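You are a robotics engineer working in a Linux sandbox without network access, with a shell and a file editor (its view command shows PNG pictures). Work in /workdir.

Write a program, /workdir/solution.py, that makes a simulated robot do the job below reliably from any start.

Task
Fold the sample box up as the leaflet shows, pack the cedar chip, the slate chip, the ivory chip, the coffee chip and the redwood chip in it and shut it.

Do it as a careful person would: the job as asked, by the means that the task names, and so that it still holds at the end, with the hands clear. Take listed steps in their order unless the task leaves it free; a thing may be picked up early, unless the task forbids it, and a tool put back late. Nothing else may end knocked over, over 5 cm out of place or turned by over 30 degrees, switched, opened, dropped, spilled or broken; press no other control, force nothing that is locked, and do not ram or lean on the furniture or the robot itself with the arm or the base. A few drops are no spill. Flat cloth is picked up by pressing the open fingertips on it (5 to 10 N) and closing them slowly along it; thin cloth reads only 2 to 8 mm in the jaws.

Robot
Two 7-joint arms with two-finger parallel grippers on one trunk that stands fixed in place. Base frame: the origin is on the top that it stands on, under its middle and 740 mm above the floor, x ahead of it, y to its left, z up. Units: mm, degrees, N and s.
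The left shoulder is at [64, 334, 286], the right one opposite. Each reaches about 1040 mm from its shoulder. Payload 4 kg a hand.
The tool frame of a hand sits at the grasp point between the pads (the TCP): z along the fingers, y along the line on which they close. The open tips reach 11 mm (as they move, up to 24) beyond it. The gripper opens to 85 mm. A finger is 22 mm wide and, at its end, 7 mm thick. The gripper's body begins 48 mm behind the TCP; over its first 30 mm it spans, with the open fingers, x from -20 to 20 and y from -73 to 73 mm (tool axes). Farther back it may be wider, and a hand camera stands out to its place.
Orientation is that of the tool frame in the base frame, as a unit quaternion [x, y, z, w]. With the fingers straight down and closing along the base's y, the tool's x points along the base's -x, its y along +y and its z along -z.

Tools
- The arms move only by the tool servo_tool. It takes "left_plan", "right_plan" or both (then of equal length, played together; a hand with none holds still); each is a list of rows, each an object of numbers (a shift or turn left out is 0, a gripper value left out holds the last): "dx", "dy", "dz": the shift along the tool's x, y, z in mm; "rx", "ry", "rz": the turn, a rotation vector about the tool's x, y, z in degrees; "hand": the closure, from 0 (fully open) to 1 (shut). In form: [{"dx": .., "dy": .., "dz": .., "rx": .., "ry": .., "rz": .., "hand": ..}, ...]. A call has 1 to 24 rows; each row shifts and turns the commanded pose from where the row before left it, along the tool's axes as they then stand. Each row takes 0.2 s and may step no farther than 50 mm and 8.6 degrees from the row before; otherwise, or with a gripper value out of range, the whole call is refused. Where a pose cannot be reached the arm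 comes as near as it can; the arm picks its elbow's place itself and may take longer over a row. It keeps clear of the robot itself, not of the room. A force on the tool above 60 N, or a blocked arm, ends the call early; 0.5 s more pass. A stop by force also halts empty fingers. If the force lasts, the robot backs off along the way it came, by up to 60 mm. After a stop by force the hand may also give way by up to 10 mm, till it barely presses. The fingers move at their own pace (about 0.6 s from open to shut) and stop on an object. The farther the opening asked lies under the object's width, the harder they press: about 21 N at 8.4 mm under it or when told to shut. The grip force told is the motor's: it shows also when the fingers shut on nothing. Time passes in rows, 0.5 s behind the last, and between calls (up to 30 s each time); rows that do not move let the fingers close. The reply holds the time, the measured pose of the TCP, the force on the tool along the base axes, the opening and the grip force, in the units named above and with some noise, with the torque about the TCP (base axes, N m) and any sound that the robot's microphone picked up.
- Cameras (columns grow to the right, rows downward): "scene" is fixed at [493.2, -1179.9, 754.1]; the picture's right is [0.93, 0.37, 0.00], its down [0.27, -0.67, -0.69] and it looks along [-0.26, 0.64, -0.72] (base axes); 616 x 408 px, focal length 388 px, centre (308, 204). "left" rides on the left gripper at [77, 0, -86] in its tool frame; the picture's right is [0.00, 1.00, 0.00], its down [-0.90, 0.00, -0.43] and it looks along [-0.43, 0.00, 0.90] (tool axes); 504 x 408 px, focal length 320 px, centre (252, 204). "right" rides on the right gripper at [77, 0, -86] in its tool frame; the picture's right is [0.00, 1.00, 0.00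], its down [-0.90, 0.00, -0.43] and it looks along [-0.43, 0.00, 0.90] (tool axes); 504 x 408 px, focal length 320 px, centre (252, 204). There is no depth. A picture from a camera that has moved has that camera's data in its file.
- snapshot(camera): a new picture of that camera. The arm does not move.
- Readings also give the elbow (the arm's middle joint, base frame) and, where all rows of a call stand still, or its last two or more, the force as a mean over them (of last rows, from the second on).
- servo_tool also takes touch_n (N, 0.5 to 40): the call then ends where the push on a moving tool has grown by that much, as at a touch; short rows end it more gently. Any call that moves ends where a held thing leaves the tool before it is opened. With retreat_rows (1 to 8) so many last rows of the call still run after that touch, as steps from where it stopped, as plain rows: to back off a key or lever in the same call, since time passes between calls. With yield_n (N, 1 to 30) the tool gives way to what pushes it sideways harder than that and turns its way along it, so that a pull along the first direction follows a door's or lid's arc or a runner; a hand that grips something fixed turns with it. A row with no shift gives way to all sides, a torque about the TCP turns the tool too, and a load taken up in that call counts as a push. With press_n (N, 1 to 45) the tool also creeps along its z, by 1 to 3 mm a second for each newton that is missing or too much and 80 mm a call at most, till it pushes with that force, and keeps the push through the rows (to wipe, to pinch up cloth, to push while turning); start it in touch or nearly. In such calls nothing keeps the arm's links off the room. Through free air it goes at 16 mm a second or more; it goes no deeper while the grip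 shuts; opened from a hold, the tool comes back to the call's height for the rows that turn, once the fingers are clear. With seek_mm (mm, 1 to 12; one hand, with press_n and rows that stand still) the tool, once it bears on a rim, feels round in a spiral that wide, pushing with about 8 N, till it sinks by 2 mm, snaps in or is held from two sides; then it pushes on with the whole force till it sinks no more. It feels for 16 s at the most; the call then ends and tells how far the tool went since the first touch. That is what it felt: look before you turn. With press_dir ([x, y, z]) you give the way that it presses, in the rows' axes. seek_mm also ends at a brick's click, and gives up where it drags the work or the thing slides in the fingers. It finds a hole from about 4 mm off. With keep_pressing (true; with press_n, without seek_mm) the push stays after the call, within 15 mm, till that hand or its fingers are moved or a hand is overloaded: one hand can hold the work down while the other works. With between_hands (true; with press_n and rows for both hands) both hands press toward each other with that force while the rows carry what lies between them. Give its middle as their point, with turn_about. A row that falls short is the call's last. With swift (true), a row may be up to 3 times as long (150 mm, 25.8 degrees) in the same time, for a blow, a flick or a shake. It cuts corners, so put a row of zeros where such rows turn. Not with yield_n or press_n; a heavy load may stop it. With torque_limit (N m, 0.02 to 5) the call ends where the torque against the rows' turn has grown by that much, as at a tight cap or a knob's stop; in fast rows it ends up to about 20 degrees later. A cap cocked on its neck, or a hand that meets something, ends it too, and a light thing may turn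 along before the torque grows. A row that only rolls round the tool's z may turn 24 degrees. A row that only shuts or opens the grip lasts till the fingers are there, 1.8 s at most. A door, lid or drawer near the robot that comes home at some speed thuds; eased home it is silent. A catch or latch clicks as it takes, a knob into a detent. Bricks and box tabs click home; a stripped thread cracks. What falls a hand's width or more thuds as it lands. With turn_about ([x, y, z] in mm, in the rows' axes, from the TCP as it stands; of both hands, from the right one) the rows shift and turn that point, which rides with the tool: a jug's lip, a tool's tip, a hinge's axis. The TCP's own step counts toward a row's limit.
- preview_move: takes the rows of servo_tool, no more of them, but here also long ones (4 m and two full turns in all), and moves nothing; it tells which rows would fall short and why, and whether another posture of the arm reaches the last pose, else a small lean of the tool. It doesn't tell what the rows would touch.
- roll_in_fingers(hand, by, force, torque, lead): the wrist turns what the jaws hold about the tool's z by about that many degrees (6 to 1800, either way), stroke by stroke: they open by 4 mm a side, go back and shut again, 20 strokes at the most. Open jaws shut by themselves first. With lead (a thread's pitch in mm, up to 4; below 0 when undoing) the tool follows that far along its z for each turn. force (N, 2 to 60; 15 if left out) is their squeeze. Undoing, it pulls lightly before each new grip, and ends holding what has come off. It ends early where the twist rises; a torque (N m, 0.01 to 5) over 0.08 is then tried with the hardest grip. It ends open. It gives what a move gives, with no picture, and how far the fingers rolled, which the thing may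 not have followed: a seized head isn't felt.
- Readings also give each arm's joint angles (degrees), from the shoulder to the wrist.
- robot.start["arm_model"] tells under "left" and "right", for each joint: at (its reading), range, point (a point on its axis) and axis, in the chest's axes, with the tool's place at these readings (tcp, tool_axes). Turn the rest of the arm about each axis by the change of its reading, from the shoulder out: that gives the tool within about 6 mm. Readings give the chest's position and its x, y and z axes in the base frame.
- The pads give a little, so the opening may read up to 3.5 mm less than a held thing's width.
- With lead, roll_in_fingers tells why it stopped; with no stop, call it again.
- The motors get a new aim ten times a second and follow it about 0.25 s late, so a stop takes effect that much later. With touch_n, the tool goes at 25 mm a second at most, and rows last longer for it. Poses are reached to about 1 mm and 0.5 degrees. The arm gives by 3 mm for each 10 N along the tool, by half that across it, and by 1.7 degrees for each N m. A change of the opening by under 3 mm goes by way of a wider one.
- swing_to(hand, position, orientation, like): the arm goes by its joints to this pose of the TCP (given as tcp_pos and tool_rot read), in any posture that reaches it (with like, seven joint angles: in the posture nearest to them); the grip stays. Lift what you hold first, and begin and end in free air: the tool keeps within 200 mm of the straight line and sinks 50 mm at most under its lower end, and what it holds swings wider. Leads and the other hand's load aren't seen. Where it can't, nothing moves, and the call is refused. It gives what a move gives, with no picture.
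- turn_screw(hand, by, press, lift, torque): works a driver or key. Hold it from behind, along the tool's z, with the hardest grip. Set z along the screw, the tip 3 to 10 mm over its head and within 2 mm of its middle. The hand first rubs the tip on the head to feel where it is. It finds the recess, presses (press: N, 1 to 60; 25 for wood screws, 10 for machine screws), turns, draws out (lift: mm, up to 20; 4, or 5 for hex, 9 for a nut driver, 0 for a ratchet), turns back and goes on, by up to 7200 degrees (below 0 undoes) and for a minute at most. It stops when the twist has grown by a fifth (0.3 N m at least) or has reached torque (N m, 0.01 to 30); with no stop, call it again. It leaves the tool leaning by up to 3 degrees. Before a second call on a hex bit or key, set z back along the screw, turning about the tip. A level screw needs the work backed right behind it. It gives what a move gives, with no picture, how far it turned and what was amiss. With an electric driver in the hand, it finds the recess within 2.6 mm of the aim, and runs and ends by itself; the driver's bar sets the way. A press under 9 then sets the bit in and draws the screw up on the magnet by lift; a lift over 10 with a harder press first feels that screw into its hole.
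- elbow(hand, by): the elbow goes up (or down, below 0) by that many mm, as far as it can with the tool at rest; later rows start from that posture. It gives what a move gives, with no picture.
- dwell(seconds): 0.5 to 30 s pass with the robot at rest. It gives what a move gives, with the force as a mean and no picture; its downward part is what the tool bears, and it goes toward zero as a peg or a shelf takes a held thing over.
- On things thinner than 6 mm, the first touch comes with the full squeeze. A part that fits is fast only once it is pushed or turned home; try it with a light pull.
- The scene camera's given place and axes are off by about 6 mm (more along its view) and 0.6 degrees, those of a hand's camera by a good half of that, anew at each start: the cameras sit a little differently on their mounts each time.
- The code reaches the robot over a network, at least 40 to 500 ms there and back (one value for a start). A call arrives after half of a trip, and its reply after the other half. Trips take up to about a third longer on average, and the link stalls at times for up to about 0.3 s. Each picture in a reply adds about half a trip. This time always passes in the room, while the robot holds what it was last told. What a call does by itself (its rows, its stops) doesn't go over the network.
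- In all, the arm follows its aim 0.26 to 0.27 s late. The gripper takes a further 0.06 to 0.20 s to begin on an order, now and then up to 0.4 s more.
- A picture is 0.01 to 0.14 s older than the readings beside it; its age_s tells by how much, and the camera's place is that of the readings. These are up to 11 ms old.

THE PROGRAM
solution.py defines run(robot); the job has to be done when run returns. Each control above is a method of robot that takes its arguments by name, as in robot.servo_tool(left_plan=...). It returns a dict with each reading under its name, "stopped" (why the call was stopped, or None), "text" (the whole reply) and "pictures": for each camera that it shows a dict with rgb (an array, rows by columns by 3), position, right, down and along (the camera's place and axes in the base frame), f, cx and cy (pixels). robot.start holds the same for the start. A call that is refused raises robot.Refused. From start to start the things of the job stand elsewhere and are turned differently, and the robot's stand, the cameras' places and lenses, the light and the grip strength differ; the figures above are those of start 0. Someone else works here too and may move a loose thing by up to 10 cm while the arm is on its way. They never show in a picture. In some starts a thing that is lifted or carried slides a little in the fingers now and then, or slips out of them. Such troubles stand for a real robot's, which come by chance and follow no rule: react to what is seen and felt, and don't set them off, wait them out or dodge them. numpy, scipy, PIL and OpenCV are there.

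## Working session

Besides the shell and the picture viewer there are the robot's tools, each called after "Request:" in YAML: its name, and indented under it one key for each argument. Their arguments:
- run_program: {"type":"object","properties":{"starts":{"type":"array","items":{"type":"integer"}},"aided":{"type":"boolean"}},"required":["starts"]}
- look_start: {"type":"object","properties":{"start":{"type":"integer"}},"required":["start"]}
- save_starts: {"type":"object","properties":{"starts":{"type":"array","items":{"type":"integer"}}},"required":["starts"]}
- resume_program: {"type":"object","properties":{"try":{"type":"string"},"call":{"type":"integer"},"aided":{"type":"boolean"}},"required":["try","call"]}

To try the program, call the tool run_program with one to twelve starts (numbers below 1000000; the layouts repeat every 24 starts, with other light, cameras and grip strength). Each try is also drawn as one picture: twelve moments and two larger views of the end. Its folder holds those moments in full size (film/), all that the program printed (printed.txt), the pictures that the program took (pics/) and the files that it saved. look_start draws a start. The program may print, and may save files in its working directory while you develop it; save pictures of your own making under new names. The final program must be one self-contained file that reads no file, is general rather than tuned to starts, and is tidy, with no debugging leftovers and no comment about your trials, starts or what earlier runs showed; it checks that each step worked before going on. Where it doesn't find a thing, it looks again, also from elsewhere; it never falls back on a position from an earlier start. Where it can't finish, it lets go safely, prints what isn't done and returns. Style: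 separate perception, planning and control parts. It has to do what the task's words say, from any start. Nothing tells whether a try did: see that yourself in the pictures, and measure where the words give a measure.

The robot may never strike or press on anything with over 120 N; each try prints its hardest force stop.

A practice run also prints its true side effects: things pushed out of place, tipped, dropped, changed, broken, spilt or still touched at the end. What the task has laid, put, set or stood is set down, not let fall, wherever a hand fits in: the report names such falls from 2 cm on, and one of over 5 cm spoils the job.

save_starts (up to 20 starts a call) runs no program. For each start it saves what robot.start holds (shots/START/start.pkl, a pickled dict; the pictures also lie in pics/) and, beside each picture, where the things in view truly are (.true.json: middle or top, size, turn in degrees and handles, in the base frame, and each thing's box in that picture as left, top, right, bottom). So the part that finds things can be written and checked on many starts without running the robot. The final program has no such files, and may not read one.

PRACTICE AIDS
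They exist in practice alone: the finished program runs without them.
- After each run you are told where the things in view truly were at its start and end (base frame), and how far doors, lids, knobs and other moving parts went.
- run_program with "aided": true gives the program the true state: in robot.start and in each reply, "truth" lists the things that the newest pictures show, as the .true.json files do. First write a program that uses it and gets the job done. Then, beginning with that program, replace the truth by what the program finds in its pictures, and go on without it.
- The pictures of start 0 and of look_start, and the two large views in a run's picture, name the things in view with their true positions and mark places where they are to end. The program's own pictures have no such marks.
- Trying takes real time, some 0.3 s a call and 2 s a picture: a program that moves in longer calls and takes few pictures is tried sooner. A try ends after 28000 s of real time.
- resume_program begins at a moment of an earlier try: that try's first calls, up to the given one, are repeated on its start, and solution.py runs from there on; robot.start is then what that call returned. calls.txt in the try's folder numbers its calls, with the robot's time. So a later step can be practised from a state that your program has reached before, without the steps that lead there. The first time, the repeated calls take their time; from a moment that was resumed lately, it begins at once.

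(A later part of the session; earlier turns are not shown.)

View /workdir/pics/a.png

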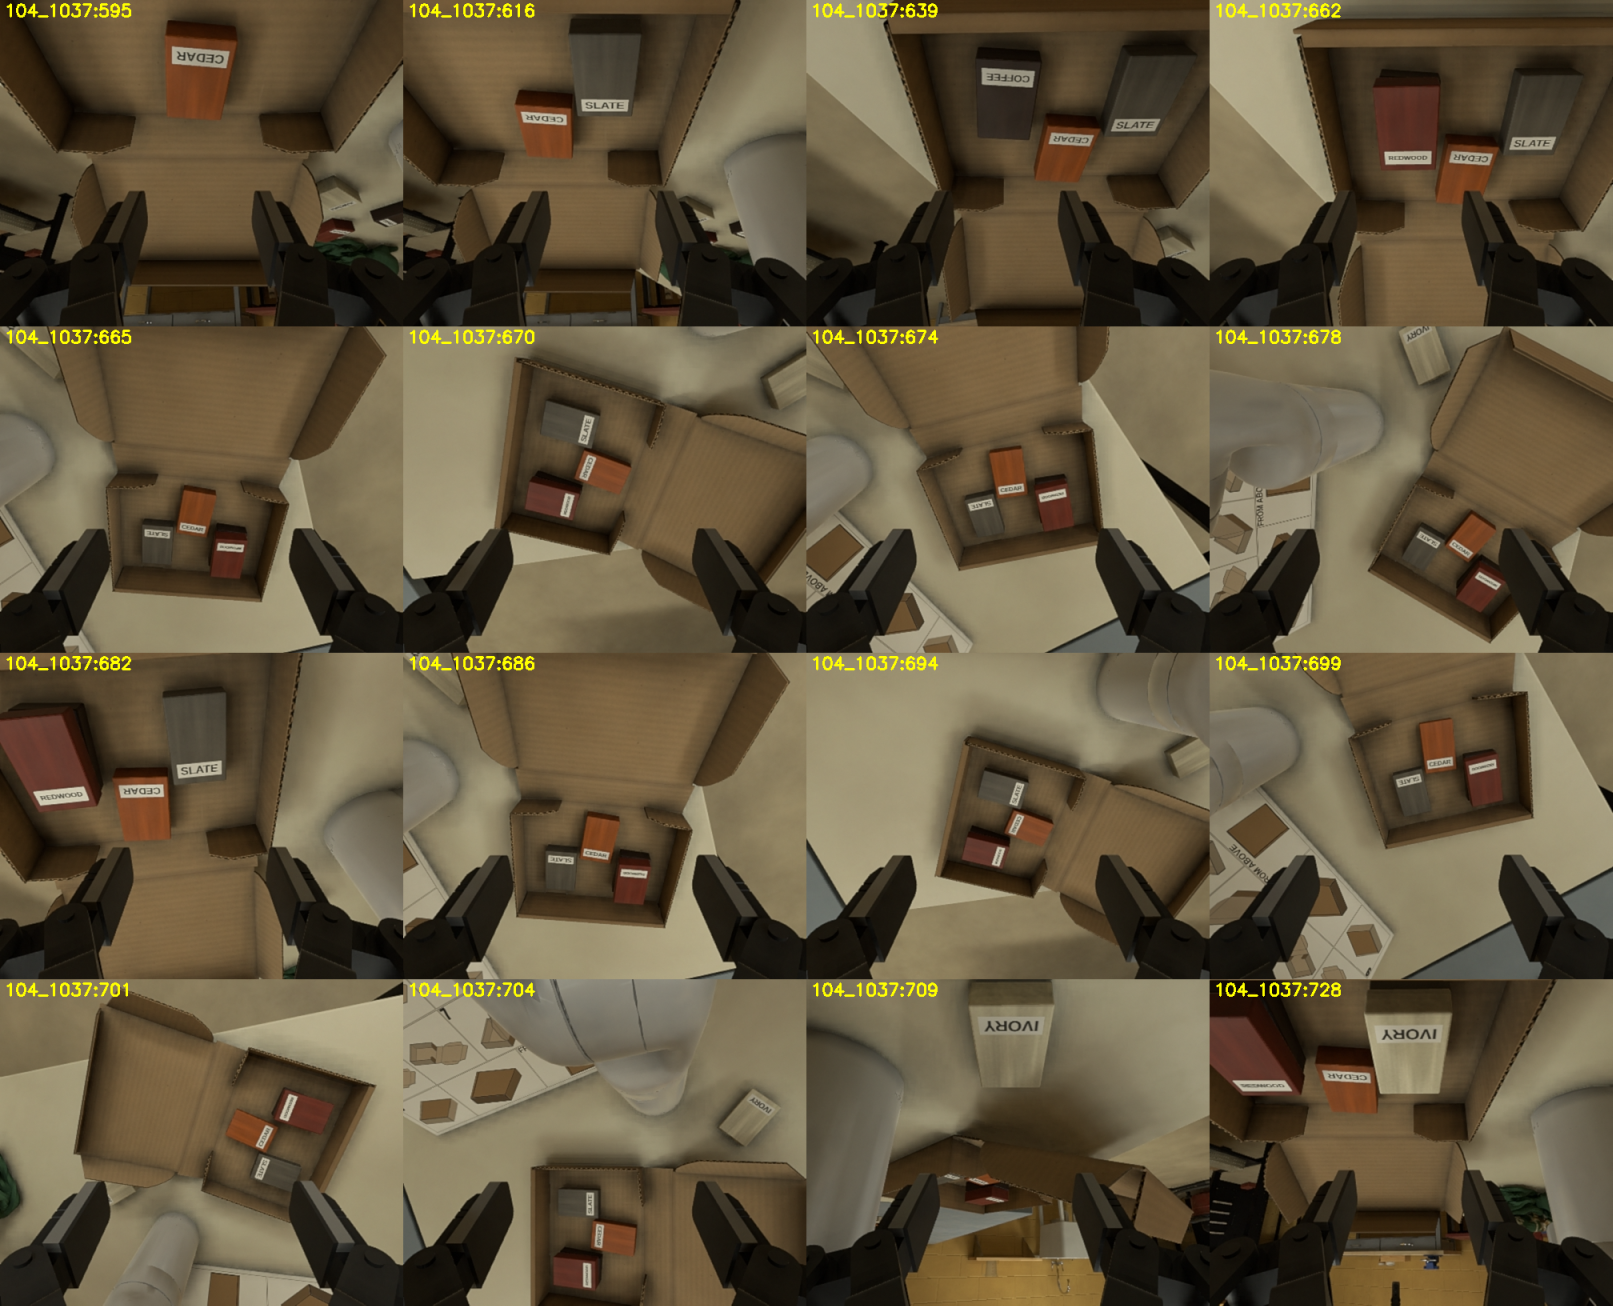

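Request:
run_program:
  starts: [1044,1045,1046,1047,1048,1049,1050,1051,1052,1053,1054,1060]
  aided: false

```text
start 1044: the program ran to its end; ended at 1708 s after 708 calls; force stops 0; side effects: none; picture: runs/105_start1044/film.png
truly, at the start (base frame, mm): sample box middle [233.0, -523.0, 2.0], turned 157.0 degrees; cedar chip middle [290.0, -267.0, 10.0], turned -171.0 degrees; sample box inside top [232.0, -524.0, 3.0], turned 157.0 degrees; slate chip middle [339.0, -144.0, 10.0], turned 18.0 degrees; ivory chip middle [48.0, -206.0, 10.0], turned -40.0 degrees; coffee chip middle [133.0, -61.0, 10.0], turned 140.0 degrees; redwood chip middle [202.0, -183.0, 10.0], turned 118.0 degrees; green t-shirt middle [192.0, 104.0, 41.0], its own corners (two of the hem, then the upper outer ends) [[328.0, 60.0, 2.0], [192.0, 86.0, 1.0], [278.0, 181.0, 3.0], [262.0, 25.0, 1.0]], the middle of its top edge [52.0, 113.0, 9.0], 13% lying open; sample box left front ear middle [402.0, -474.0, 2.0], turned to -0.0 degrees (shut 90.0, open 0.0); sample box wall top middle [287.0, -396.0, 2.0], turned to -0.0 degrees (shut 90.0, open 0.0); sample box front wall middle [277.0, -421.0, 2.0], turned to -0.0 degrees (shut 90.0, open 0.0); sample box inner wall middle [298.0, -371.0, 2.0], turned to -0.0 degrees (shut 90.0, open 0.0); sample box left side middle [357.0, -577.0, 2.0], turned to 0.0 degrees (shut 90.0, open 0.0); sample box right front ear middle [153.0, -366.0, 2.0], turned to -0.0 degrees (shut 90.0, open 0.0); sample box left back ear middle [313.0, -678.0, 2.0], turned to 0.0 degrees (shut 90.0, open 0.0); sample box back wall middle [189.0, -625.0, 2.0], turned to -0.0 degrees (shut 90.0, open 0.0)
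truly, at the end (base frame, mm): sample box inside top [300.0, -226.0, 3.0], turned -64.0 degrees; sample box lid middle [303.0, -225.0, 49.0], turned to 90.2 degrees (shut 90.0, open 0.0); sample box wall top middle [224.0, -263.0, 50.0], turned to 81.1 degrees (shut 90.0, open 0.0); sample box lid flap middle [231.0, -260.0, 28.0], turned to 92.9 degrees (shut 90.0, open 0.0); sample box inner wall middle [227.0, -262.0, 27.0], turned to 97.9 degrees (shut 90.0, open 0.0); sample box front wall middle [221.0, -265.0, 26.0], turned to 89.5 degrees (shut 90.0, open 0.0); sample box right lid wing middle [347.0, -323.0, 30.0], turned to 87.8 degrees (shut 90.0, open 0.0); sample box back wall middle [376.0, -189.0, 26.0], turned to 90.5 degrees (shut 90.0, open 0.0); sample box left lid wing middle [253.0, -129.0, 30.0], turned to 87.8 degrees (shut 90.0, open 0.0); sample box right side middle [348.0, -327.0, 26.0], turned to 89.7 degrees (shut 90.0, open 0.0); sample box left side middle [250.0, -126.0, 26.0], turned to 89.7 degrees (shut 90.0, open 0.0); leaflet middle [-130.0, -500.0, 133.0], turned 82.0 degrees; green t-shirt middle [192.0, 104.0, 41.0], its own corners (two of the hem, then the upper outer ends) [[328.0, 60.0, 2.0], [192.0, 86.0, 1.0], [278.0, 181.0, 3.0], [262.0, 25.0, 1.0]], the middle of its top edge [52.0, 113.0, 9.0], 13% lying open; brass center boss middle [32.0, -1100.0, 10.0], turned -90.0 degrees
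truly, parts that move: sample box left front ear turns from 90 (shut) to 0 (open) degrees: -0 at the start, -35.7 to 139.3 on the way, 89.6 at the end; sample box wall top turns from 90 (shut) to 0 (open) degrees: -0 at the start, -0 to 97.7 on the way, 81.1 at the end; sample box front wall turns from 90 (shut) to 0 (open) degrees: -0 at the start, -0 to 90 on the way, 89.5 at the end; sample box inner wall turns from 90 (shut) to 0 (open) degrees: -0 at the start, -0 to 105.7 on the way, 97.9 at the end; sample box left side turns from 90 (shut) to 0 (open) degrees: 0 at the start, 0 to 148.5 on the way, 89.7 at the end; sample box right front ear turns from 90 (shut) to 0 (open) degrees: -0 at the start, -47.3 to 141.6 on the way, 89.6 at the end; sample box left back ear turns from 90 (shut) to 0 (open) degrees: 0 at the start, -35.7 to 149.1 on the way, 90 at the end; sample box back wall turns from 90 (shut) to 0 (open) degrees: -0 at the start, -2.3 to 90.5 on the way, 90.5 at the end
Looking from elsewhere: the right hand cannot get out of the way
Looking from elsewhere: the right hand cannot get out of the way
Trying a chip again: the fingers did not get the chip
Trying a chip again: the chip has left the fingers
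Trying the lid again: the flap does not go in

start 1045: the program ran to its end; ended at 1634 s after 713 calls; force stops 0; side effects: none; picture: runs/105_start1045/film.png
truly, at the start (base frame, mm): sample box middle [278.0, -432.0, 2.0], turned -169.0 degrees; cedar chip middle [312.0, -31.0, 10.0], turned -117.0 degrees; sample box inside top [279.0, -433.0, 3.0], turned -169.0 degrees; slate chip middle [384.0, -128.0, 10.0], turned 120.0 degrees; ivory chip middle [188.0, -202.0, 10.0], turned 22.0 degrees; coffee chip middle [84.0, -143.0, 10.0], turned 170.0 degrees; redwood chip middle [197.0, -37.0, 10.0], turned -122.0 degrees; sample box left back ear middle [432.0, -515.0, 2.0], turned to 0.0 degrees (shut 90.0, open 0.0); sample box left side middle [412.0, -407.0, 2.0], turned to 0.0 degrees (shut 90.0, open 0.0); sample box left lid wing middle [442.0, -625.0, 2.0], turned to 0.0 degrees (shut 90.0, open 0.0); sample box back wall middle [299.0, -541.0, 2.0], turned to -0.0 degrees (shut 90.0, open 0.0); green t-shirt middle [242.0, 154.0, 41.0], its own corners (two of the hem, then the upper outer ends) [[378.0, 110.0, 2.0], [242.0, 135.0, 1.0], [328.0, 231.0, 3.0], [312.0, 75.0, 1.0]], the middle of its top edge [102.0, 163.0, 9.0], 13% lying open; sample box left front ear middle [391.0, -296.0, 2.0], turned to -0.0 degrees (shut 90.0, open 0.0); sample box lid middle [318.0, -644.0, 2.0], turned to 0.0 degrees (shut 90.0, open 0.0); sample box front wall middle [258.0, -323.0, 2.0], turned to -0.0 degrees (shut 90.0, open 0.0); sample box inner wall middle [248.0, -270.0, 2.0], turned to -0.0 degrees (shut 90.0, open 0.0)
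truly, at the end (base frame, mm): sample box inside top [280.0, -185.0, 3.0], turned -49.0 degrees; sample box lid middle [282.0, -184.0, 50.0], turned to 89.5 degrees (shut 90.0, open 0.0); sample box wall top middle [215.0, -241.0, 50.0], turned to 81.5 degrees (shut 90.0, open 0.0); sample box lid flap middle [222.0, -236.0, 30.0], turned to 94.8 degrees (shut 90.0, open 0.0); sample box inner wall middle [218.0, -239.0, 27.0], turned to 97.6 degrees (shut 90.0, open 0.0); sample box front wall middle [213.0, -243.0, 26.0], turned to 89.5 degrees (shut 90.0, open 0.0); sample box left lid wing middle [209.0, -104.0, 31.0], turned to 87.8 degrees (shut 90.0, open 0.0); sample box back wall middle [344.0, -130.0, 26.0], turned to 90.5 degrees (shut 90.0, open 0.0); sample box right lid wing middle [350.0, -267.0, 31.0], turned to 87.8 degrees (shut 90.0, open 0.0); sample box left side middle [206.0, -102.0, 26.0], turned to 89.7 degrees (shut 90.0, open 0.0); sample box right side middle [352.0, -271.0, 26.0], turned to 89.8 degrees (shut 90.0, open 0.0); green t-shirt middle [242.0, 154.0, 41.0], its own corners (two of the hem, then the upper outer ends) [[378.0, 110.0, 2.0], [242.0, 135.0, 1.0], [328.0, 231.0, 3.0], [312.0, 75.0, 1.0]], the middle of its top edge [102.0, 163.0, 9.0], 13% lying open
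truly, parts that move: sample box left back ear turns from 90 (shut) to 0 (open) degrees: 0 at the start, -30.1 to 143.4 on the way, 90 at the end; sample box left side turns from 90 (shut) to 0 (open) degrees: 0 at the start, 0 to 147.2 on the way, 89.7 at the end; sample box left lid wing turns from 90 (shut) to 0 (open) degrees: 0 at the start, 0 to 103.5 on the way, 87.8 at the end; sample box back wall turns from 90 (shut) to 0 (open) degrees: -0 at the start, -2.5 to 90.5 on the way, 90.5 at the end; sample box left front ear turns from 90 (shut) to 0 (open) degrees: -0 at the start, -30.1 to 140.2 on the way, 89.6 at the end; sample box lid turns from 90 (shut) to 0 (open) degrees: 0 at the start, -2.3 to 89.5 on the way, 89.5 at the end; sample box front wall turns from 90 (shut) to 0 (open) degrees: -0 at the start, -0 to 90.6 on the way, 89.5 at the end; sample box inner wall turns from 90 (shut) to 0 (open) degrees: -0 at the start, -0 to 108.2 on the way, 97.6 at the end
Trying the right side again: the finger slipped off the edge
Trying a chip again: the chip is not to be seen where it was
Trying a chip again: the chip has left the fingers

start 1046: the program ran to its end; ended at 1603 s after 664 calls; force stops 0; side effects: none; picture: runs/105_start1046/film.png
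truly, at the start (base frame, mm): sample box middle [506.0, -316.0, 2.0], turned -127.0 degrees; cedar chip middle [345.0, -90.0, 10.0], turned -42.0 degrees; sample box inside top [507.0, -317.0, 3.0], turned -127.0 degrees; slate chip middle [135.0, -145.0, 10.0], turned 45.0 degrees; ivory chip middle [385.0, 70.0, 10.0], turned 132.0 degrees; coffee chip middle [491.0, -55.0, 10.0], turned 165.0 degrees; redwood chip middle [259.0, -35.0, 10.0], turned 159.0 degrees; leaflet middle [281.0, -499.0, 133.0], turned 149.0 degrees; sample box right side middle [425.0, -425.0, 2.0], turned to -0.0 degrees (shut 90.0, open 0.0); sample box right back ear middle [514.0, -491.0, 2.0], turned to 0.0 degrees (shut 90.0, open 0.0); sample box right front ear middle [335.0, -358.0, 2.0], turned to 0.0 degrees (shut 90.0, open 0.0); sample box left front ear middle [497.0, -140.0, 2.0], turned to 0.0 degrees (shut 90.0, open 0.0); sample box inner wall middle [374.0, -218.0, 2.0], turned to 0.0 degrees (shut 90.0, open 0.0); sample box back wall middle [595.0, -382.0, 2.0], turned to -0.0 degrees (shut 90.0, open 0.0); sample box front wall middle [417.0, -250.0, 2.0], turned to 0.0 degrees (shut 90.0, open 0.0); sample box wall top middle [395.0, -234.0, 2.0], turned to 0.0 degrees (shut 90.0, open 0.0)
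truly, at the end (base frame, mm): sample box middle [560.0, -242.0, 2.0], turned 112.0 degrees; cedar chip middle [556.0, -187.0, 13.0], turned 112.0 degrees; sample box inside top [558.0, -243.0, 3.0], turned 112.0 degrees; slate chip middle [601.0, -283.0, 32.0], turned 113.0 degrees; ivory chip middle [524.0, -259.0, 13.0], turned 112.0 degrees; coffee chip middle [601.0, -283.0, 13.0], turned 112.0 degrees; redwood chip middle [556.0, -188.0, 32.0], turned -68.0 degrees; sample box lid middle [556.0, -244.0, 48.0], turned to 90.6 degrees (shut 90.0, open 0.0); sample box wall top middle [637.0, -211.0, 50.0], turned to 82.2 degrees (shut 90.0, open 0.0); sample box lid flap middle [629.0, -215.0, 27.0], turned to 96.7 degrees (shut 90.0, open 0.0); sample box inner wall middle [634.0, -212.0, 27.0], turned to 96.9 degrees (shut 90.0, open 0.0); sample box right lid wing middle [518.0, -143.0, 29.0], turned to 87.8 degrees (shut 90.0, open 0.0); sample box front wall middle [640.0, -210.0, 26.0], turned to 89.5 degrees (shut 90.0, open 0.0); sample box back wall middle [480.0, -275.0, 26.0], turned to 90.5 degrees (shut 90.0, open 0.0); sample box right side middle [518.0, -139.0, 26.0], turned to 89.7 degrees (shut 90.0, open 0.0); sample box right back ear middle [451.0, -195.0, 26.0], turned to 90.0 degrees (shut 90.0, open 0.0)
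truly, parts that move: sample box right side turns from 90 (shut) to 0 (open) degrees: -0 at the start, -0 to 152.7 on the way, 89.7 at the end; sample box right back ear turns from 90 (shut) to 0 (open) degrees: 0 at the start, -52 to 146.3 on the way, 90 at the end; sample box right front ear turns from 90 (shut) to 0 (open) degrees: 0 at the start, -52 to 144 on the way, 89.6 at the end; sample box left front ear turns from 90 (shut) to 0 (open) degrees: 0 at the start, -27.9 to 143.6 on the way, 89.6 at the end; sample box inner wall turns from 90 (shut) to 0 (open) degrees: 0 at the start, 0 to 107.6 on the way, 96.9 at the end; sample box back wall turns from 90 (shut) to 0 (open) degrees: -0 at the start, -2.2 to 90.5 on the way, 90.5 at the end; sample box front wall turns from 90 (shut) to 0 (open) degrees: 0 at the start, 0 to 90.5 on the way, 89.5 at the end; sample box wall top turns from 90 (shut) to 0 (open) degrees: 0 at the start, 0 to 97.8 on the way, 82.2 at the end
Looking from elsewhere: the right hand cannot get out of the way
Looking from elsewhere: the right hand cannot get out of the way
Looking from elsewhere: the right hand cannot get out of the way
Trying a chip again: the fingers did not get the chip
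Trying a chip again: the fingers did not get the chip

start 1047: the program ran to its end; ended at 2081 s after 838 calls; force stops 0; side effects: none; picture: runs/105_start1047/film.png
truly, at the start (base frame, mm): sample box middle [158.0, -625.0, 2.0], turned -172.0 degrees; cedar chip middle [369.0, -511.0, 10.0], turned 74.0 degrees; sample box inside top [158.0, -626.0, 3.0], turned -172.0 degrees; slate chip middle [281.0, -382.0, 10.0], turned 86.0 degrees; ivory chip middle [182.0, -377.0, 10.0], turned 124.0 degrees; coffee chip middle [313.0, -238.0, 10.0], turned 85.0 degrees; redwood chip middle [180.0, -265.0, 10.0], turned 167.0 degrees; green t-shirt middle [242.0, -46.0, 41.0], its own corners (two of the hem, then the upper outer ends) [[378.0, -90.0, 2.0], [242.0, -65.0, 1.0], [328.0, 31.0, 3.0], [312.0, -125.0, 1.0]], the middle of its top edge [102.0, -37.0, 9.0], 13% lying open; sample box left side middle [293.0, -607.0, 2.0], turned to 0.0 degrees (shut 90.0, open 0.0); sample box left front ear middle [278.0, -496.0, 2.0], turned to -0.0 degrees (shut 90.0, open 0.0); sample box left back ear middle [307.0, -716.0, 2.0], turned to 0.0 degrees (shut 90.0, open 0.0); sample box left lid wing middle [311.0, -826.0, 2.0], turned to 0.0 degrees (shut 90.0, open 0.0); sample box front wall middle [144.0, -515.0, 2.0], turned to -0.0 degrees (shut 90.0, open 0.0); sample box wall top middle [140.0, -488.0, 2.0], turned to -0.0 degrees (shut 90.0, open 0.0); sample box back wall middle [173.0, -735.0, 2.0], turned to -0.0 degrees (shut 90.0, open 0.0); sample box inner wall middle [137.0, -461.0, 2.0], turned to -0.0 degrees (shut 90.0, open 0.0)
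truly, at the end (base frame, mm): sample box inside top [350.0, -319.0, 3.0], turned -70.0 degrees; leaflet middle [-116.0, -604.0, 133.0], turned 85.0 degrees; sample box lid middle [352.0, -318.0, 48.0], turned to 90.2 degrees (shut 90.0, open 0.0); sample box wall top middle [270.0, -349.0, 50.0], turned to 81.2 degrees (shut 90.0, open 0.0); sample box lid flap middle [278.0, -346.0, 28.0], turned to 94.2 degrees (shut 90.0, open 0.0); sample box back wall middle [429.0, -290.0, 26.0], turned to 90.5 degrees (shut 90.0, open 0.0); sample box left lid wing middle [312.0, -218.0, 30.0], turned to 87.7 degrees (shut 90.0, open 0.0); sample box inner wall middle [273.0, -348.0, 27.0], turned to 97.8 degrees (shut 90.0, open 0.0); sample box front wall middle [267.0, -350.0, 26.0], turned to 89.5 degrees (shut 90.0, open 0.0); sample box left side middle [309.0, -215.0, 26.0], turned to 89.4 degrees (shut 90.0, open 0.0); sample box right lid wing middle [387.0, -420.0, 30.0], turned to 87.7 degrees (shut 90.0, open 0.0); sample box right side middle [387.0, -424.0, 26.0], turned to 89.6 degrees (shut 90.0, open 0.0); green t-shirt middle [242.0, -46.0, 41.0], its own corners (two of the hem, then the upper outer ends) [[378.0, -90.0, 2.0], [242.0, -65.0, 1.0], [328.0, 31.0, 3.0], [312.0, -125.0, 1.0]], the middle of its top edge [102.0, -37.0, 9.0], 13% lying open
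truly, parts that move: sample box left side turns from 90 (shut) to 0 (open) degrees: 0 at the start, 0 to 151.3 on the way, 89.4 at the end; sample box left front ear turns from 90 (shut) to 0 (open) degrees: -0 at the start, -47.1 to 144.6 on the way, 89.6 at the end; sample box left back ear turns from 90 (shut) to 0 (open) degrees: 0 at the start, -47 to 145.6 on the way, 90 at the end; sample box left lid wing turns from 90 (shut) to 0 (open) degrees: 0 at the start, 0 to 106.9 on the way, 87.7 at the end; sample box front wall turns from 90 (shut) to 0 (open) degrees: -0 at the start, -0 to 90.5 on the way, 89.5 at the end; sample box wall top turns from 90 (shut) to 0 (open) degrees: -0 at the start, -0 to 97.7 on the way, 81.2 at the end; sample box back wall turns from 90 (shut) to 0 (open) degrees: -0 at the start, -2.4 to 90.5 on the way, 90.5 at the end; sample box inner wall turns from 90 (shut) to 0 (open) degrees: -0 at the start, -0 to 108 on the way, 97.8 at the end
Looking from elsewhere: the right hand cannot get out of the way
Looking from elsewhere: the right hand cannot get out of the way
Looking from elsewhere: the right hand cannot get out of the way
Trying the left side again: the chip has left the fingers
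Trying a chip again: the chip is not to be seen where it was
Trying a chip again: the chip is not to be seen where it was
Trying a chip again: the chip has left the fingers

start 1048: the program ran to its end; ended at 1531 s after 626 calls; force stops 0; side effects: none; picture: runs/105_start1048/film.png
truly, at the start (base frame, mm): sample box middle [304.0, -552.0, 2.0], turned -169.0 degrees; cedar chip middle [177.0, -273.0, 10.0], turned 17.0 degrees; sample box inside top [304.0, -554.0, 3.0], turned -169.0 degrees; slate chip middle [383.0, -248.0, 10.0], turned -65.0 degrees; ivory chip middle [282.0, -222.0, 10.0], turned 82.0 degrees; coffee chip middle [343.0, -133.0, 10.0], turned 54.0 degrees; redwood chip middle [103.0, -166.0, 10.0], turned 104.0 degrees; green t-shirt middle [242.0, 54.0, 41.0], its own corners (two of the hem, then the upper outer ends) [[378.0, 10.0, 2.0], [242.0, 35.0, 1.0], [328.0, 131.0, 3.0], [312.0, -25.0, 1.0]], the middle of its top edge [102.0, 63.0, 9.0], 13% lying open; sample box left side middle [437.0, -527.0, 2.0], turned to 0.0 degrees (shut 90.0, open 0.0); sample box left back ear middle [458.0, -635.0, 2.0], turned to 0.0 degrees (shut 90.0, open 0.0); sample box back wall middle [325.0, -661.0, 2.0], turned to -0.0 degrees (shut 90.0, open 0.0); sample box front wall middle [283.0, -443.0, 2.0], turned to -0.0 degrees (shut 90.0, open 0.0); sample box left lid wing middle [469.0, -744.0, 2.0], turned to 0.0 degrees (shut 90.0, open 0.0); sample box left front ear middle [416.0, -416.0, 2.0], turned to -0.0 degrees (shut 90.0, open 0.0); sample box lid middle [345.0, -765.0, 2.0], turned to -0.0 degrees (shut 90.0, open 0.0); sample box wall top middle [278.0, -417.0, 2.0], turned to -0.0 degrees (shut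 90.0, open 0.0)
truly, at the end (base frame, mm): sample box middle [338.0, -496.0, 2.0], turned -52.0 degrees; cedar chip middle [290.0, -470.0, 32.0], turned 127.0 degrees; sample box inside top [340.0, -495.0, 3.0], turned -52.0 degrees; sample box lid middle [342.0, -494.0, 48.0], turned to 90.4 degrees (shut 90.0, open 0.0); sample box wall top middle [272.0, -547.0, 50.0], turned to 81.2 degrees (shut 90.0, open 0.0); sample box lid flap middle [279.0, -542.0, 27.0], turned to 95.3 degrees (shut 90.0, open 0.0); sample box inner wall middle [275.0, -545.0, 27.0], turned to 97.9 degrees (shut 90.0, open 0.0); sample box front wall middle [270.0, -549.0, 26.0], turned to 89.5 degrees (shut 90.0, open 0.0); sample box left lid wing middle [274.0, -410.0, 30.0], turned to 87.7 degrees (shut 90.0, open 0.0); sample box back wall middle [407.0, -444.0, 26.0], turned to 90.5 degrees (shut 90.0, open 0.0); sample box right lid wing middle [405.0, -581.0, 30.0], turned to 87.8 degrees (shut 90.0, open 0.0); sample box left side middle [270.0, -408.0, 26.0], turned to 89.3 degrees (shut 90.0, open 0.0); sample box right side middle [406.0, -585.0, 26.0], turned to 89.8 degrees (shut 90.0, open 0.0); sample box left back ear middle [351.0, -379.0, 26.0], turned to 92.7 degrees (shut 90.0, open 0.0); green t-shirt middle [242.0, 54.0, 41.0], its own corners (two of the hem, then the upper outer ends) [[378.0, 10.0, 2.0], [242.0, 35.0, 1.0], [328.0, 131.0, 3.0], [312.0, -25.0, 1.0]], the middle of its top edge [102.0, 63.0, 9.0], 13% lying open; leaflet middle [-65.0, -621.0, 133.0], turned 88.0 degrees
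truly, parts that move: sample box left side turns from 90 (shut) to 0 (open) degrees: 0 at the start, 0 to 151.6 on the way, 89.3 at the end; sample box left back ear turns from 90 (shut) to 0 (open) degrees: 0 at the start, -48 to 160.2 on the way, 92.7 at the end; sample box back wall turns from 90 (shut) to 0 (open) degrees: -0 at the start, -2.4 to 90.6 on the way, 90.5 at the end; sample box front wall turns from 90 (shut) to 0 (open) degrees: -0 at the start, -0 to 89.8 on the way, 89.5 at the end; sample box left lid wing turns from 90 (shut) to 0 (open) degrees: 0 at the start, 0 to 104.2 on the way, 87.7 at the end; sample box left front ear turns from 90 (shut) to 0 (open) degrees: -0 at the start, -48.1 to 143.4 on the way, 89.6 at the end; sample box lid turns from 90 (shut) to 0 (open) degrees: -0 at the start, -1.4 to 90.4 on the way, 90.4 at the end; sample box wall top turns from 90 (shut) to 0 (open) degrees: -0 at the start, -0 to 97.8 on the way, 81.2 at the end
Trying a chip again: the chip is not to be seen where it was

start 1049: the program ran to its end; ended at 1747 s after 750 calls; force stops 1, the hardest at 60 N; side effects: none; picture: runs/105_start1049/film.png
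truly, at the start (base frame, mm): sample box middle [171.0, 545.0, 2.0], turned 33.0 degrees; cedar chip middle [132.0, 233.0, 10.0], turned 179.0 degrees; sample box inside top [170.0, 547.0, 3.0], turned 33.0 degrees; slate chip middle [5.0, 139.0, 10.0], turned 111.0 degrees; ivory chip middle [285.0, 213.0, 10.0], turned -100.0 degrees; redwood chip middle [281.0, 84.0, 10.0], turned 153.0 degrees; leaflet middle [490.0, 461.0, 133.0], turned -96.0 degrees; sample box right front ear middle [346.0, 524.0, 2.0], turned to -0.0 degrees (shut 90.0, open 0.0); sample box inner wall middle [261.0, 407.0, 2.0], turned to 0.0 degrees (shut 90.0, open 0.0); sample box wall top middle [246.0, 429.0, 2.0], turned to 0.0 degrees (shut 90.0, open 0.0); sample box front wall middle [231.0, 452.0, 2.0], turned to -0.0 degrees (shut 90.0, open 0.0); sample box right side middle [285.0, 619.0, 2.0], turned to 0.0 degrees (shut 90.0, open 0.0); green t-shirt middle [158.0, -154.0, 41.0], its own corners (two of the hem, then the upper outer ends) [[22.0, -110.0, 2.0], [158.0, -136.0, 1.0], [72.0, -231.0, 3.0], [88.0, -75.0, 1.0]], the middle of its top edge [298.0, -163.0, 9.0], 13% lying open; sample box right back ear middle [225.0, 711.0, 2.0], turned to 0.0 degrees (shut 90.0, open 0.0); sample box left front ear middle [118.0, 377.0, 2.0], turned to 0.0 degrees (shut 90.0, open 0.0); sample box back wall middle [111.0, 638.0, 2.0], turned to 0.0 degrees (shut 90.0, open 0.0)
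truly, at the end (base frame, mm): sample box inside top [221.0, 173.0, 3.0], turned -124.0 degrees; sample box lid middle [224.0, 172.0, 48.0], turned to 90.5 degrees (shut 90.0, open 0.0); sample box wall top middle [151.0, 220.0, 50.0], turned to 79.8 degrees (shut 90.0, open 0.0); sample box back wall middle [292.0, 126.0, 26.0], turned to 90.5 degrees (shut 90.0, open 0.0); sample box right lid wing middle [162.0, 84.0, 29.0], turned to 87.8 degrees (shut 90.0, open 0.0); sample box lid flap middle [158.0, 216.0, 27.0], turned to 94.2 degrees (shut 90.0, open 0.0); sample box inner wall middle [154.0, 218.0, 27.0], turned to 99.2 degrees (shut 90.0, open 0.0); sample box right side middle [158.0, 81.0, 26.0], turned to 89.6 degrees (shut 90.0, open 0.0); sample box front wall middle [148.0, 222.0, 26.0], turned to 89.5 degrees (shut 90.0, open 0.0); sample box left lid wing middle [281.0, 263.0, 29.0], turned to 87.7 degrees (shut 90.0, open 0.0); sample box left side middle [282.0, 267.0, 26.0], turned to 89.3 degrees (shut 90.0, open 0.0); leaflet middle [490.0, 461.0, 133.0], turned -96.0 degrees; green t-shirt middle [158.0, -154.0, 41.0], its own corners (two of the hem, then the upper outer ends) [[22.0, -110.0, 2.0], [158.0, -136.0, 1.0], [72.0, -231.0, 3.0], [88.0, -75.0, 1.0]], the middle of its top edge [298.0, -163.0, 9.0], 13% lying open; brass center boss middle [318.0, 1050.0, 10.0], turned 90.0 degrees
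truly, parts that move: sample box right front ear turns from 90 (shut) to 0 (open) degrees: -0 at the start, -46.7 to 139.4 on the way, 89.6 at the end; sample box inner wall turns from 90 (shut) to 0 (open) degrees: 0 at the start, 0 to 108.7 on the way, 99.2 at the end; sample box wall top turns from 90 (shut) to 0 (open) degrees: 0 at the start, 0 to 97.7 on the way, 79.8 at the end; sample box front wall turns from 90 (shut) to 0 (open) degrees: -0 at the start, -0 to 90.3 on the way, 89.5 at the end; sample box right side turns from 90 (shut) to 0 (open) degrees: 0 at the start, 0 to 151.2 on the way, 89.6 at the end; sample box right back ear turns from 90 (shut) to 0 (open) degrees: 0 at the start, -46.6 to 150.1 on the way, 90 at the end; sample box left front ear turns from 90 (shut) to 0 (open) degrees: 0 at the start, -47.2 to 154.4 on the way, 89.6 at the end; sample box back wall turns from 90 (shut) to 0 (open) degrees: 0 at the start, -2.5 to 90.5 on the way, 90.5 at the end
Trying the left side again: the move of the left hand ended early: stopped in row 1 (right hand): the force on the tool passed its limit at 60 N (the readings are from after the stop); the commanded pose is now the measured one
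Trying a chip again: the move of the left hand ended early: stopped in row 14 (left hand): the held thing left the tool; the commanded pose is now the measured one
Trying a chip again: the fingers did not get the chip

start 1050: the program ran to its end; ended at 1897 s after 780 calls; force stops 0; side effects: none; picture: runs/105_start1050/film.png
truly, at the start (base frame, mm): sample box middle [318.0, -671.0, 2.0], turned 179.0 degrees; cedar chip middle [283.0, -331.0, 10.0], turned -67.0 degrees; sample box inside top [318.0, -672.0, 3.0], turned 179.0 degrees; slate chip middle [381.0, -377.0, 10.0], turned -84.0 degrees; ivory chip middle [174.0, -216.0, 10.0], turned -12.0 degrees; coffee chip middle [296.0, -231.0, 10.0], turned -48.0 degrees; redwood chip middle [164.0, -332.0, 10.0], turned -3.0 degrees; green t-shirt middle [242.0, -46.0, 41.0], its own corners (two of the hem, then the upper outer ends) [[378.0, -90.0, 2.0], [242.0, -64.0, 1.0], [328.0, 31.0, 3.0], [312.0, -125.0, 1.0]], the middle of its top edge [102.0, -37.0, 9.0], 13% lying open; sample box left side middle [454.0, -673.0, 2.0], turned to 0.0 degrees (shut 90.0, open 0.0); sample box left front ear middle [456.0, -561.0, 2.0], turned to -0.0 degrees (shut 90.0, open 0.0); sample box front wall middle [320.0, -560.0, 2.0], turned to -0.0 degrees (shut 90.0, open 0.0); sample box wall top middle [321.0, -532.0, 2.0], turned to -0.0 degrees (shut 90.0, open 0.0); sample box inner wall middle [321.0, -506.0, 2.0], turned to -0.0 degrees (shut 90.0, open 0.0); sample box left back ear middle [452.0, -783.0, 2.0], turned to 0.0 degrees (shut 90.0, open 0.0); sample box back wall middle [316.0, -781.0, 2.0], turned to -0.0 degrees (shut 90.0, open 0.0); sample box right side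 middle [183.0, -668.0, 2.0], turned to 0.0 degrees (shut 90.0, open 0.0)
truly, at the end (base frame, mm): sample box middle [330.0, -359.0, 2.0], turned -64.0 degrees; cedar chip middle [289.0, -320.0, 13.0], turned 116.0 degrees; sample box inside top [332.0, -358.0, 3.0], turned -64.0 degrees; slate chip middle [364.0, -337.0, 13.0], turned 116.0 degrees; ivory chip middle [339.0, -413.0, 32.0], turned 115.0 degrees; coffee chip middle [335.0, -418.0, 13.0], turned -66.0 degrees; redwood chip middle [291.0, -322.0, 32.0], turned -64.0 degrees; sample box lid middle [334.0, -357.0, 49.0], turned to 90.0 degrees (shut 90.0, open 0.0); sample box wall top middle [255.0, -396.0, 50.0], turned to 81.3 degrees (shut 90.0, open 0.0); sample box lid flap middle [262.0, -392.0, 28.0], turned to 93.0 degrees (shut 90.0, open 0.0); sample box inner wall middle [259.0, -394.0, 27.0], turned to 97.8 degrees (shut 90.0, open 0.0); sample box front wall middle [252.0, -397.0, 26.0], turned to 89.5 degrees (shut 90.0, open 0.0); sample box right lid wing middle [379.0, -455.0, 30.0], turned to 87.8 degrees (shut 90.0, open 0.0); sample box back wall middle [408.0, -321.0, 26.0], turned to 90.5 degrees (shut 90.0, open 0.0); sample box left lid wing middle [284.0, -262.0, 30.0], turned to 87.7 degrees (shut 90.0, open 0.0); sample box right side middle [379.0, -459.0, 26.0], turned to 89.8 degrees (shut 90.0, open 0.0)
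truly, parts that move: sample box left side turns from 90 (shut) to 0 (open) degrees: 0 at the start, 0 to 151 on the way, 89.2 at the end; sample box left front ear turns from 90 (shut) to 0 (open) degrees: -0 at the start, -46 to 146.2 on the way, 89.6 at the end; sample box front wall turns from 90 (shut) to 0 (open) degrees: -0 at the start, -0 to 90.5 on the way, 89.5 at the end; sample box wall top turns from 90 (shut) to 0 (open) degrees: -0 at the start, -0 to 97.6 on the way, 81.3 at the end; sample box inner wall turns from 90 (shut) to 0 (open) degrees: -0 at the start, -0 to 109.2 on the way, 97.8 at the end; sample box left back ear turns from 90 (shut) to 0 (open) degrees: 0 at the start, -45.9 to 142.6 on the way, 90 at the end; sample box back wall turns from 90 (shut) to 0 (open) degrees: -0 at the start, -2.5 to 90.5 on the way, 90.5 at the end; sample box right side turns from 90 (shut) to 0 (open) degrees: 0 at the start, 0 to 154.1 on the way, 89.8 at the end
Looking from elsewhere: the right hand cannot get out of the way
Trying the inner wall again: the move of the left hand ended early: out of reach
Trying the lid flap again: the fingers missed the edge
Trying a chip again: the chip has left the fingers

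start 1051: the program ran to its end; ended at 1899 s after 802 calls; force stops 2, the hardest at 70 N; side effects: none; picture: runs/105_start1051/film.png
truly, at the start (base frame, mm): sample box middle [254.0, -521.0, 2.0], turned -175.0 degrees; cedar chip middle [336.0, -250.0, 10.0], turned 133.0 degrees; sample box inside top [254.0, -523.0, 3.0], turned -175.0 degrees; slate chip middle [414.0, -157.0, 10.0], turned 1.0 degrees; ivory chip middle [133.0, -109.0, 10.0], turned -110.0 degrees; coffee chip middle [274.0, -149.0, 10.0], turned -157.0 degrees; redwood chip middle [122.0, -242.0, 10.0], turned 107.0 degrees; sample box left front ear middle [380.0, -398.0, 2.0], turned to -0.0 degrees (shut 90.0, open 0.0); sample box left side middle [389.0, -510.0, 2.0], turned to 0.0 degrees (shut 90.0, open 0.0); sample box front wall middle [245.0, -411.0, 2.0], turned to -0.0 degrees (shut 90.0, open 0.0); sample box wall top middle [243.0, -383.0, 2.0], turned to -0.0 degrees (shut 90.0, open 0.0); sample box inner wall middle [240.0, -357.0, 2.0], turned to -0.0 degrees (shut 90.0, open 0.0); sample box left back ear middle [398.0, -620.0, 2.0], turned to 0.0 degrees (shut 90.0, open 0.0); green t-shirt middle [242.0, 54.0, 41.0], its own corners (two of the hem, then the upper outer ends) [[378.0, 10.0, 2.0], [242.0, 35.0, 1.0], [328.0, 131.0, 3.0], [312.0, -25.0, 1.0]], the middle of its top edge [102.0, 63.0, 9.0], 13% lying open; sample box back wall middle [263.0, -631.0, 2.0], turned to -0.0 degrees (shut 90.0, open 0.0); sample box right front ear middle [110.0, -420.0, 2.0], turned to -0.0 degrees (shut 90.0, open 0.0)
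truly, at the end (base frame, mm): sample box inside top [336.0, -258.0, 3.0], turned -49.0 degrees; sample box lid middle [338.0, -256.0, 48.0], turned to 90.8 degrees (shut 90.0, open 0.0); sample box wall top middle [272.0, -314.0, 51.0], turned to 73.6 degrees (shut 90.0, open 0.0); sample box inner wall middle [275.0, -311.0, 28.0], turned to 105.2 degrees (shut 90.0, open 0.0); sample box lid flap middle [279.0, -308.0, 26.0], turned to 96.2 degrees (shut 90.0, open 0.0); sample box front wall middle [270.0, -316.0, 26.0], turned to 89.7 degrees (shut 90.0, open 0.0); sample box back wall middle [400.0, -202.0, 26.0], turned to 90.5 degrees (shut 90.0, open 0.0); sample box left side middle [261.0, -175.0, 26.0], turned to 89.3 degrees (shut 90.0, open 0.0); sample box right lid wing middle [408.0, -338.0, 29.0], turned to 87.8 degrees (shut 90.0, open 0.0); sample box right side middle [409.0, -343.0, 26.0], turned to 89.7 degrees (shut 90.0, open 0.0); leaflet middle [-63.0, -628.0, 133.0], turned 75.0 degrees; green t-shirt middle [242.0, 54.0, 41.0], its own corners (two of the hem, then the upper outer ends) [[378.0, 10.0, 2.0], [242.0, 35.0, 1.0], [328.0, 131.0, 3.0], [312.0, -25.0, 1.0]], the middle of its top edge [102.0, 63.0, 9.0], 13% lying open; brass center boss middle [82.0, -1150.0, 10.0], turned -90.0 degrees
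truly, parts that move: sample box left front ear turns from 90 (shut) to 0 (open) degrees: -0 at the start, -53.4 to 144.8 on the way, 89.6 at the end; sample box left side turns from 90 (shut) to 0 (open) degrees: 0 at the start, 0 to 153.1 on the way, 89.3 at the end; sample box front wall turns from 90 (shut) to 0 (open) degrees: -0 at the start, -0 to 90.5 on the way, 89.7 at the end; sample box wall top turns from 90 (shut) to 0 (open) degrees: -0 at the start, -0 to 98.1 on the way, 73.6 at the end; sample box inner wall turns from 90 (shut) to 0 (open) degrees: -0 at the start, -0 to 105.4 on the way, 105.2 at the end; sample box left back ear turns from 90 (shut) to 0 (open) degrees: 0 at the start, -53.4 to 147.9 on the way, 89.6 at the end; sample box back wall turns from 90 (shut) to 0 (open) degrees: -0 at the start, -2.4 to 90.6 on the way, 90.5 at the end; sample box right front ear turns from 90 (shut) to 0 (open) degrees: -0 at the start, -41.6 to 144.3 on the way, 89.6 at the end
Looking from elsewhere: the right hand cannot get out of the way
Trying the right side again: the finger slipped off the edge
Trying a chip again: the fingers did not get the chip
Trying a chip again: the chip has left the fingers
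Trying the lid again: the move of the right and left hand ended early: stopped in row 16 (right hand): the force on the tool passed its limit at 70 N (the readings are from after the stop); the commanded pose is now the measured one
Trying the lid again: the move of the right and left hand ended early: stopped in row 16 (right hand): the force on the tool passed its limit at 70 N (the readings are from after the stop); the commanded pose is now the measured one

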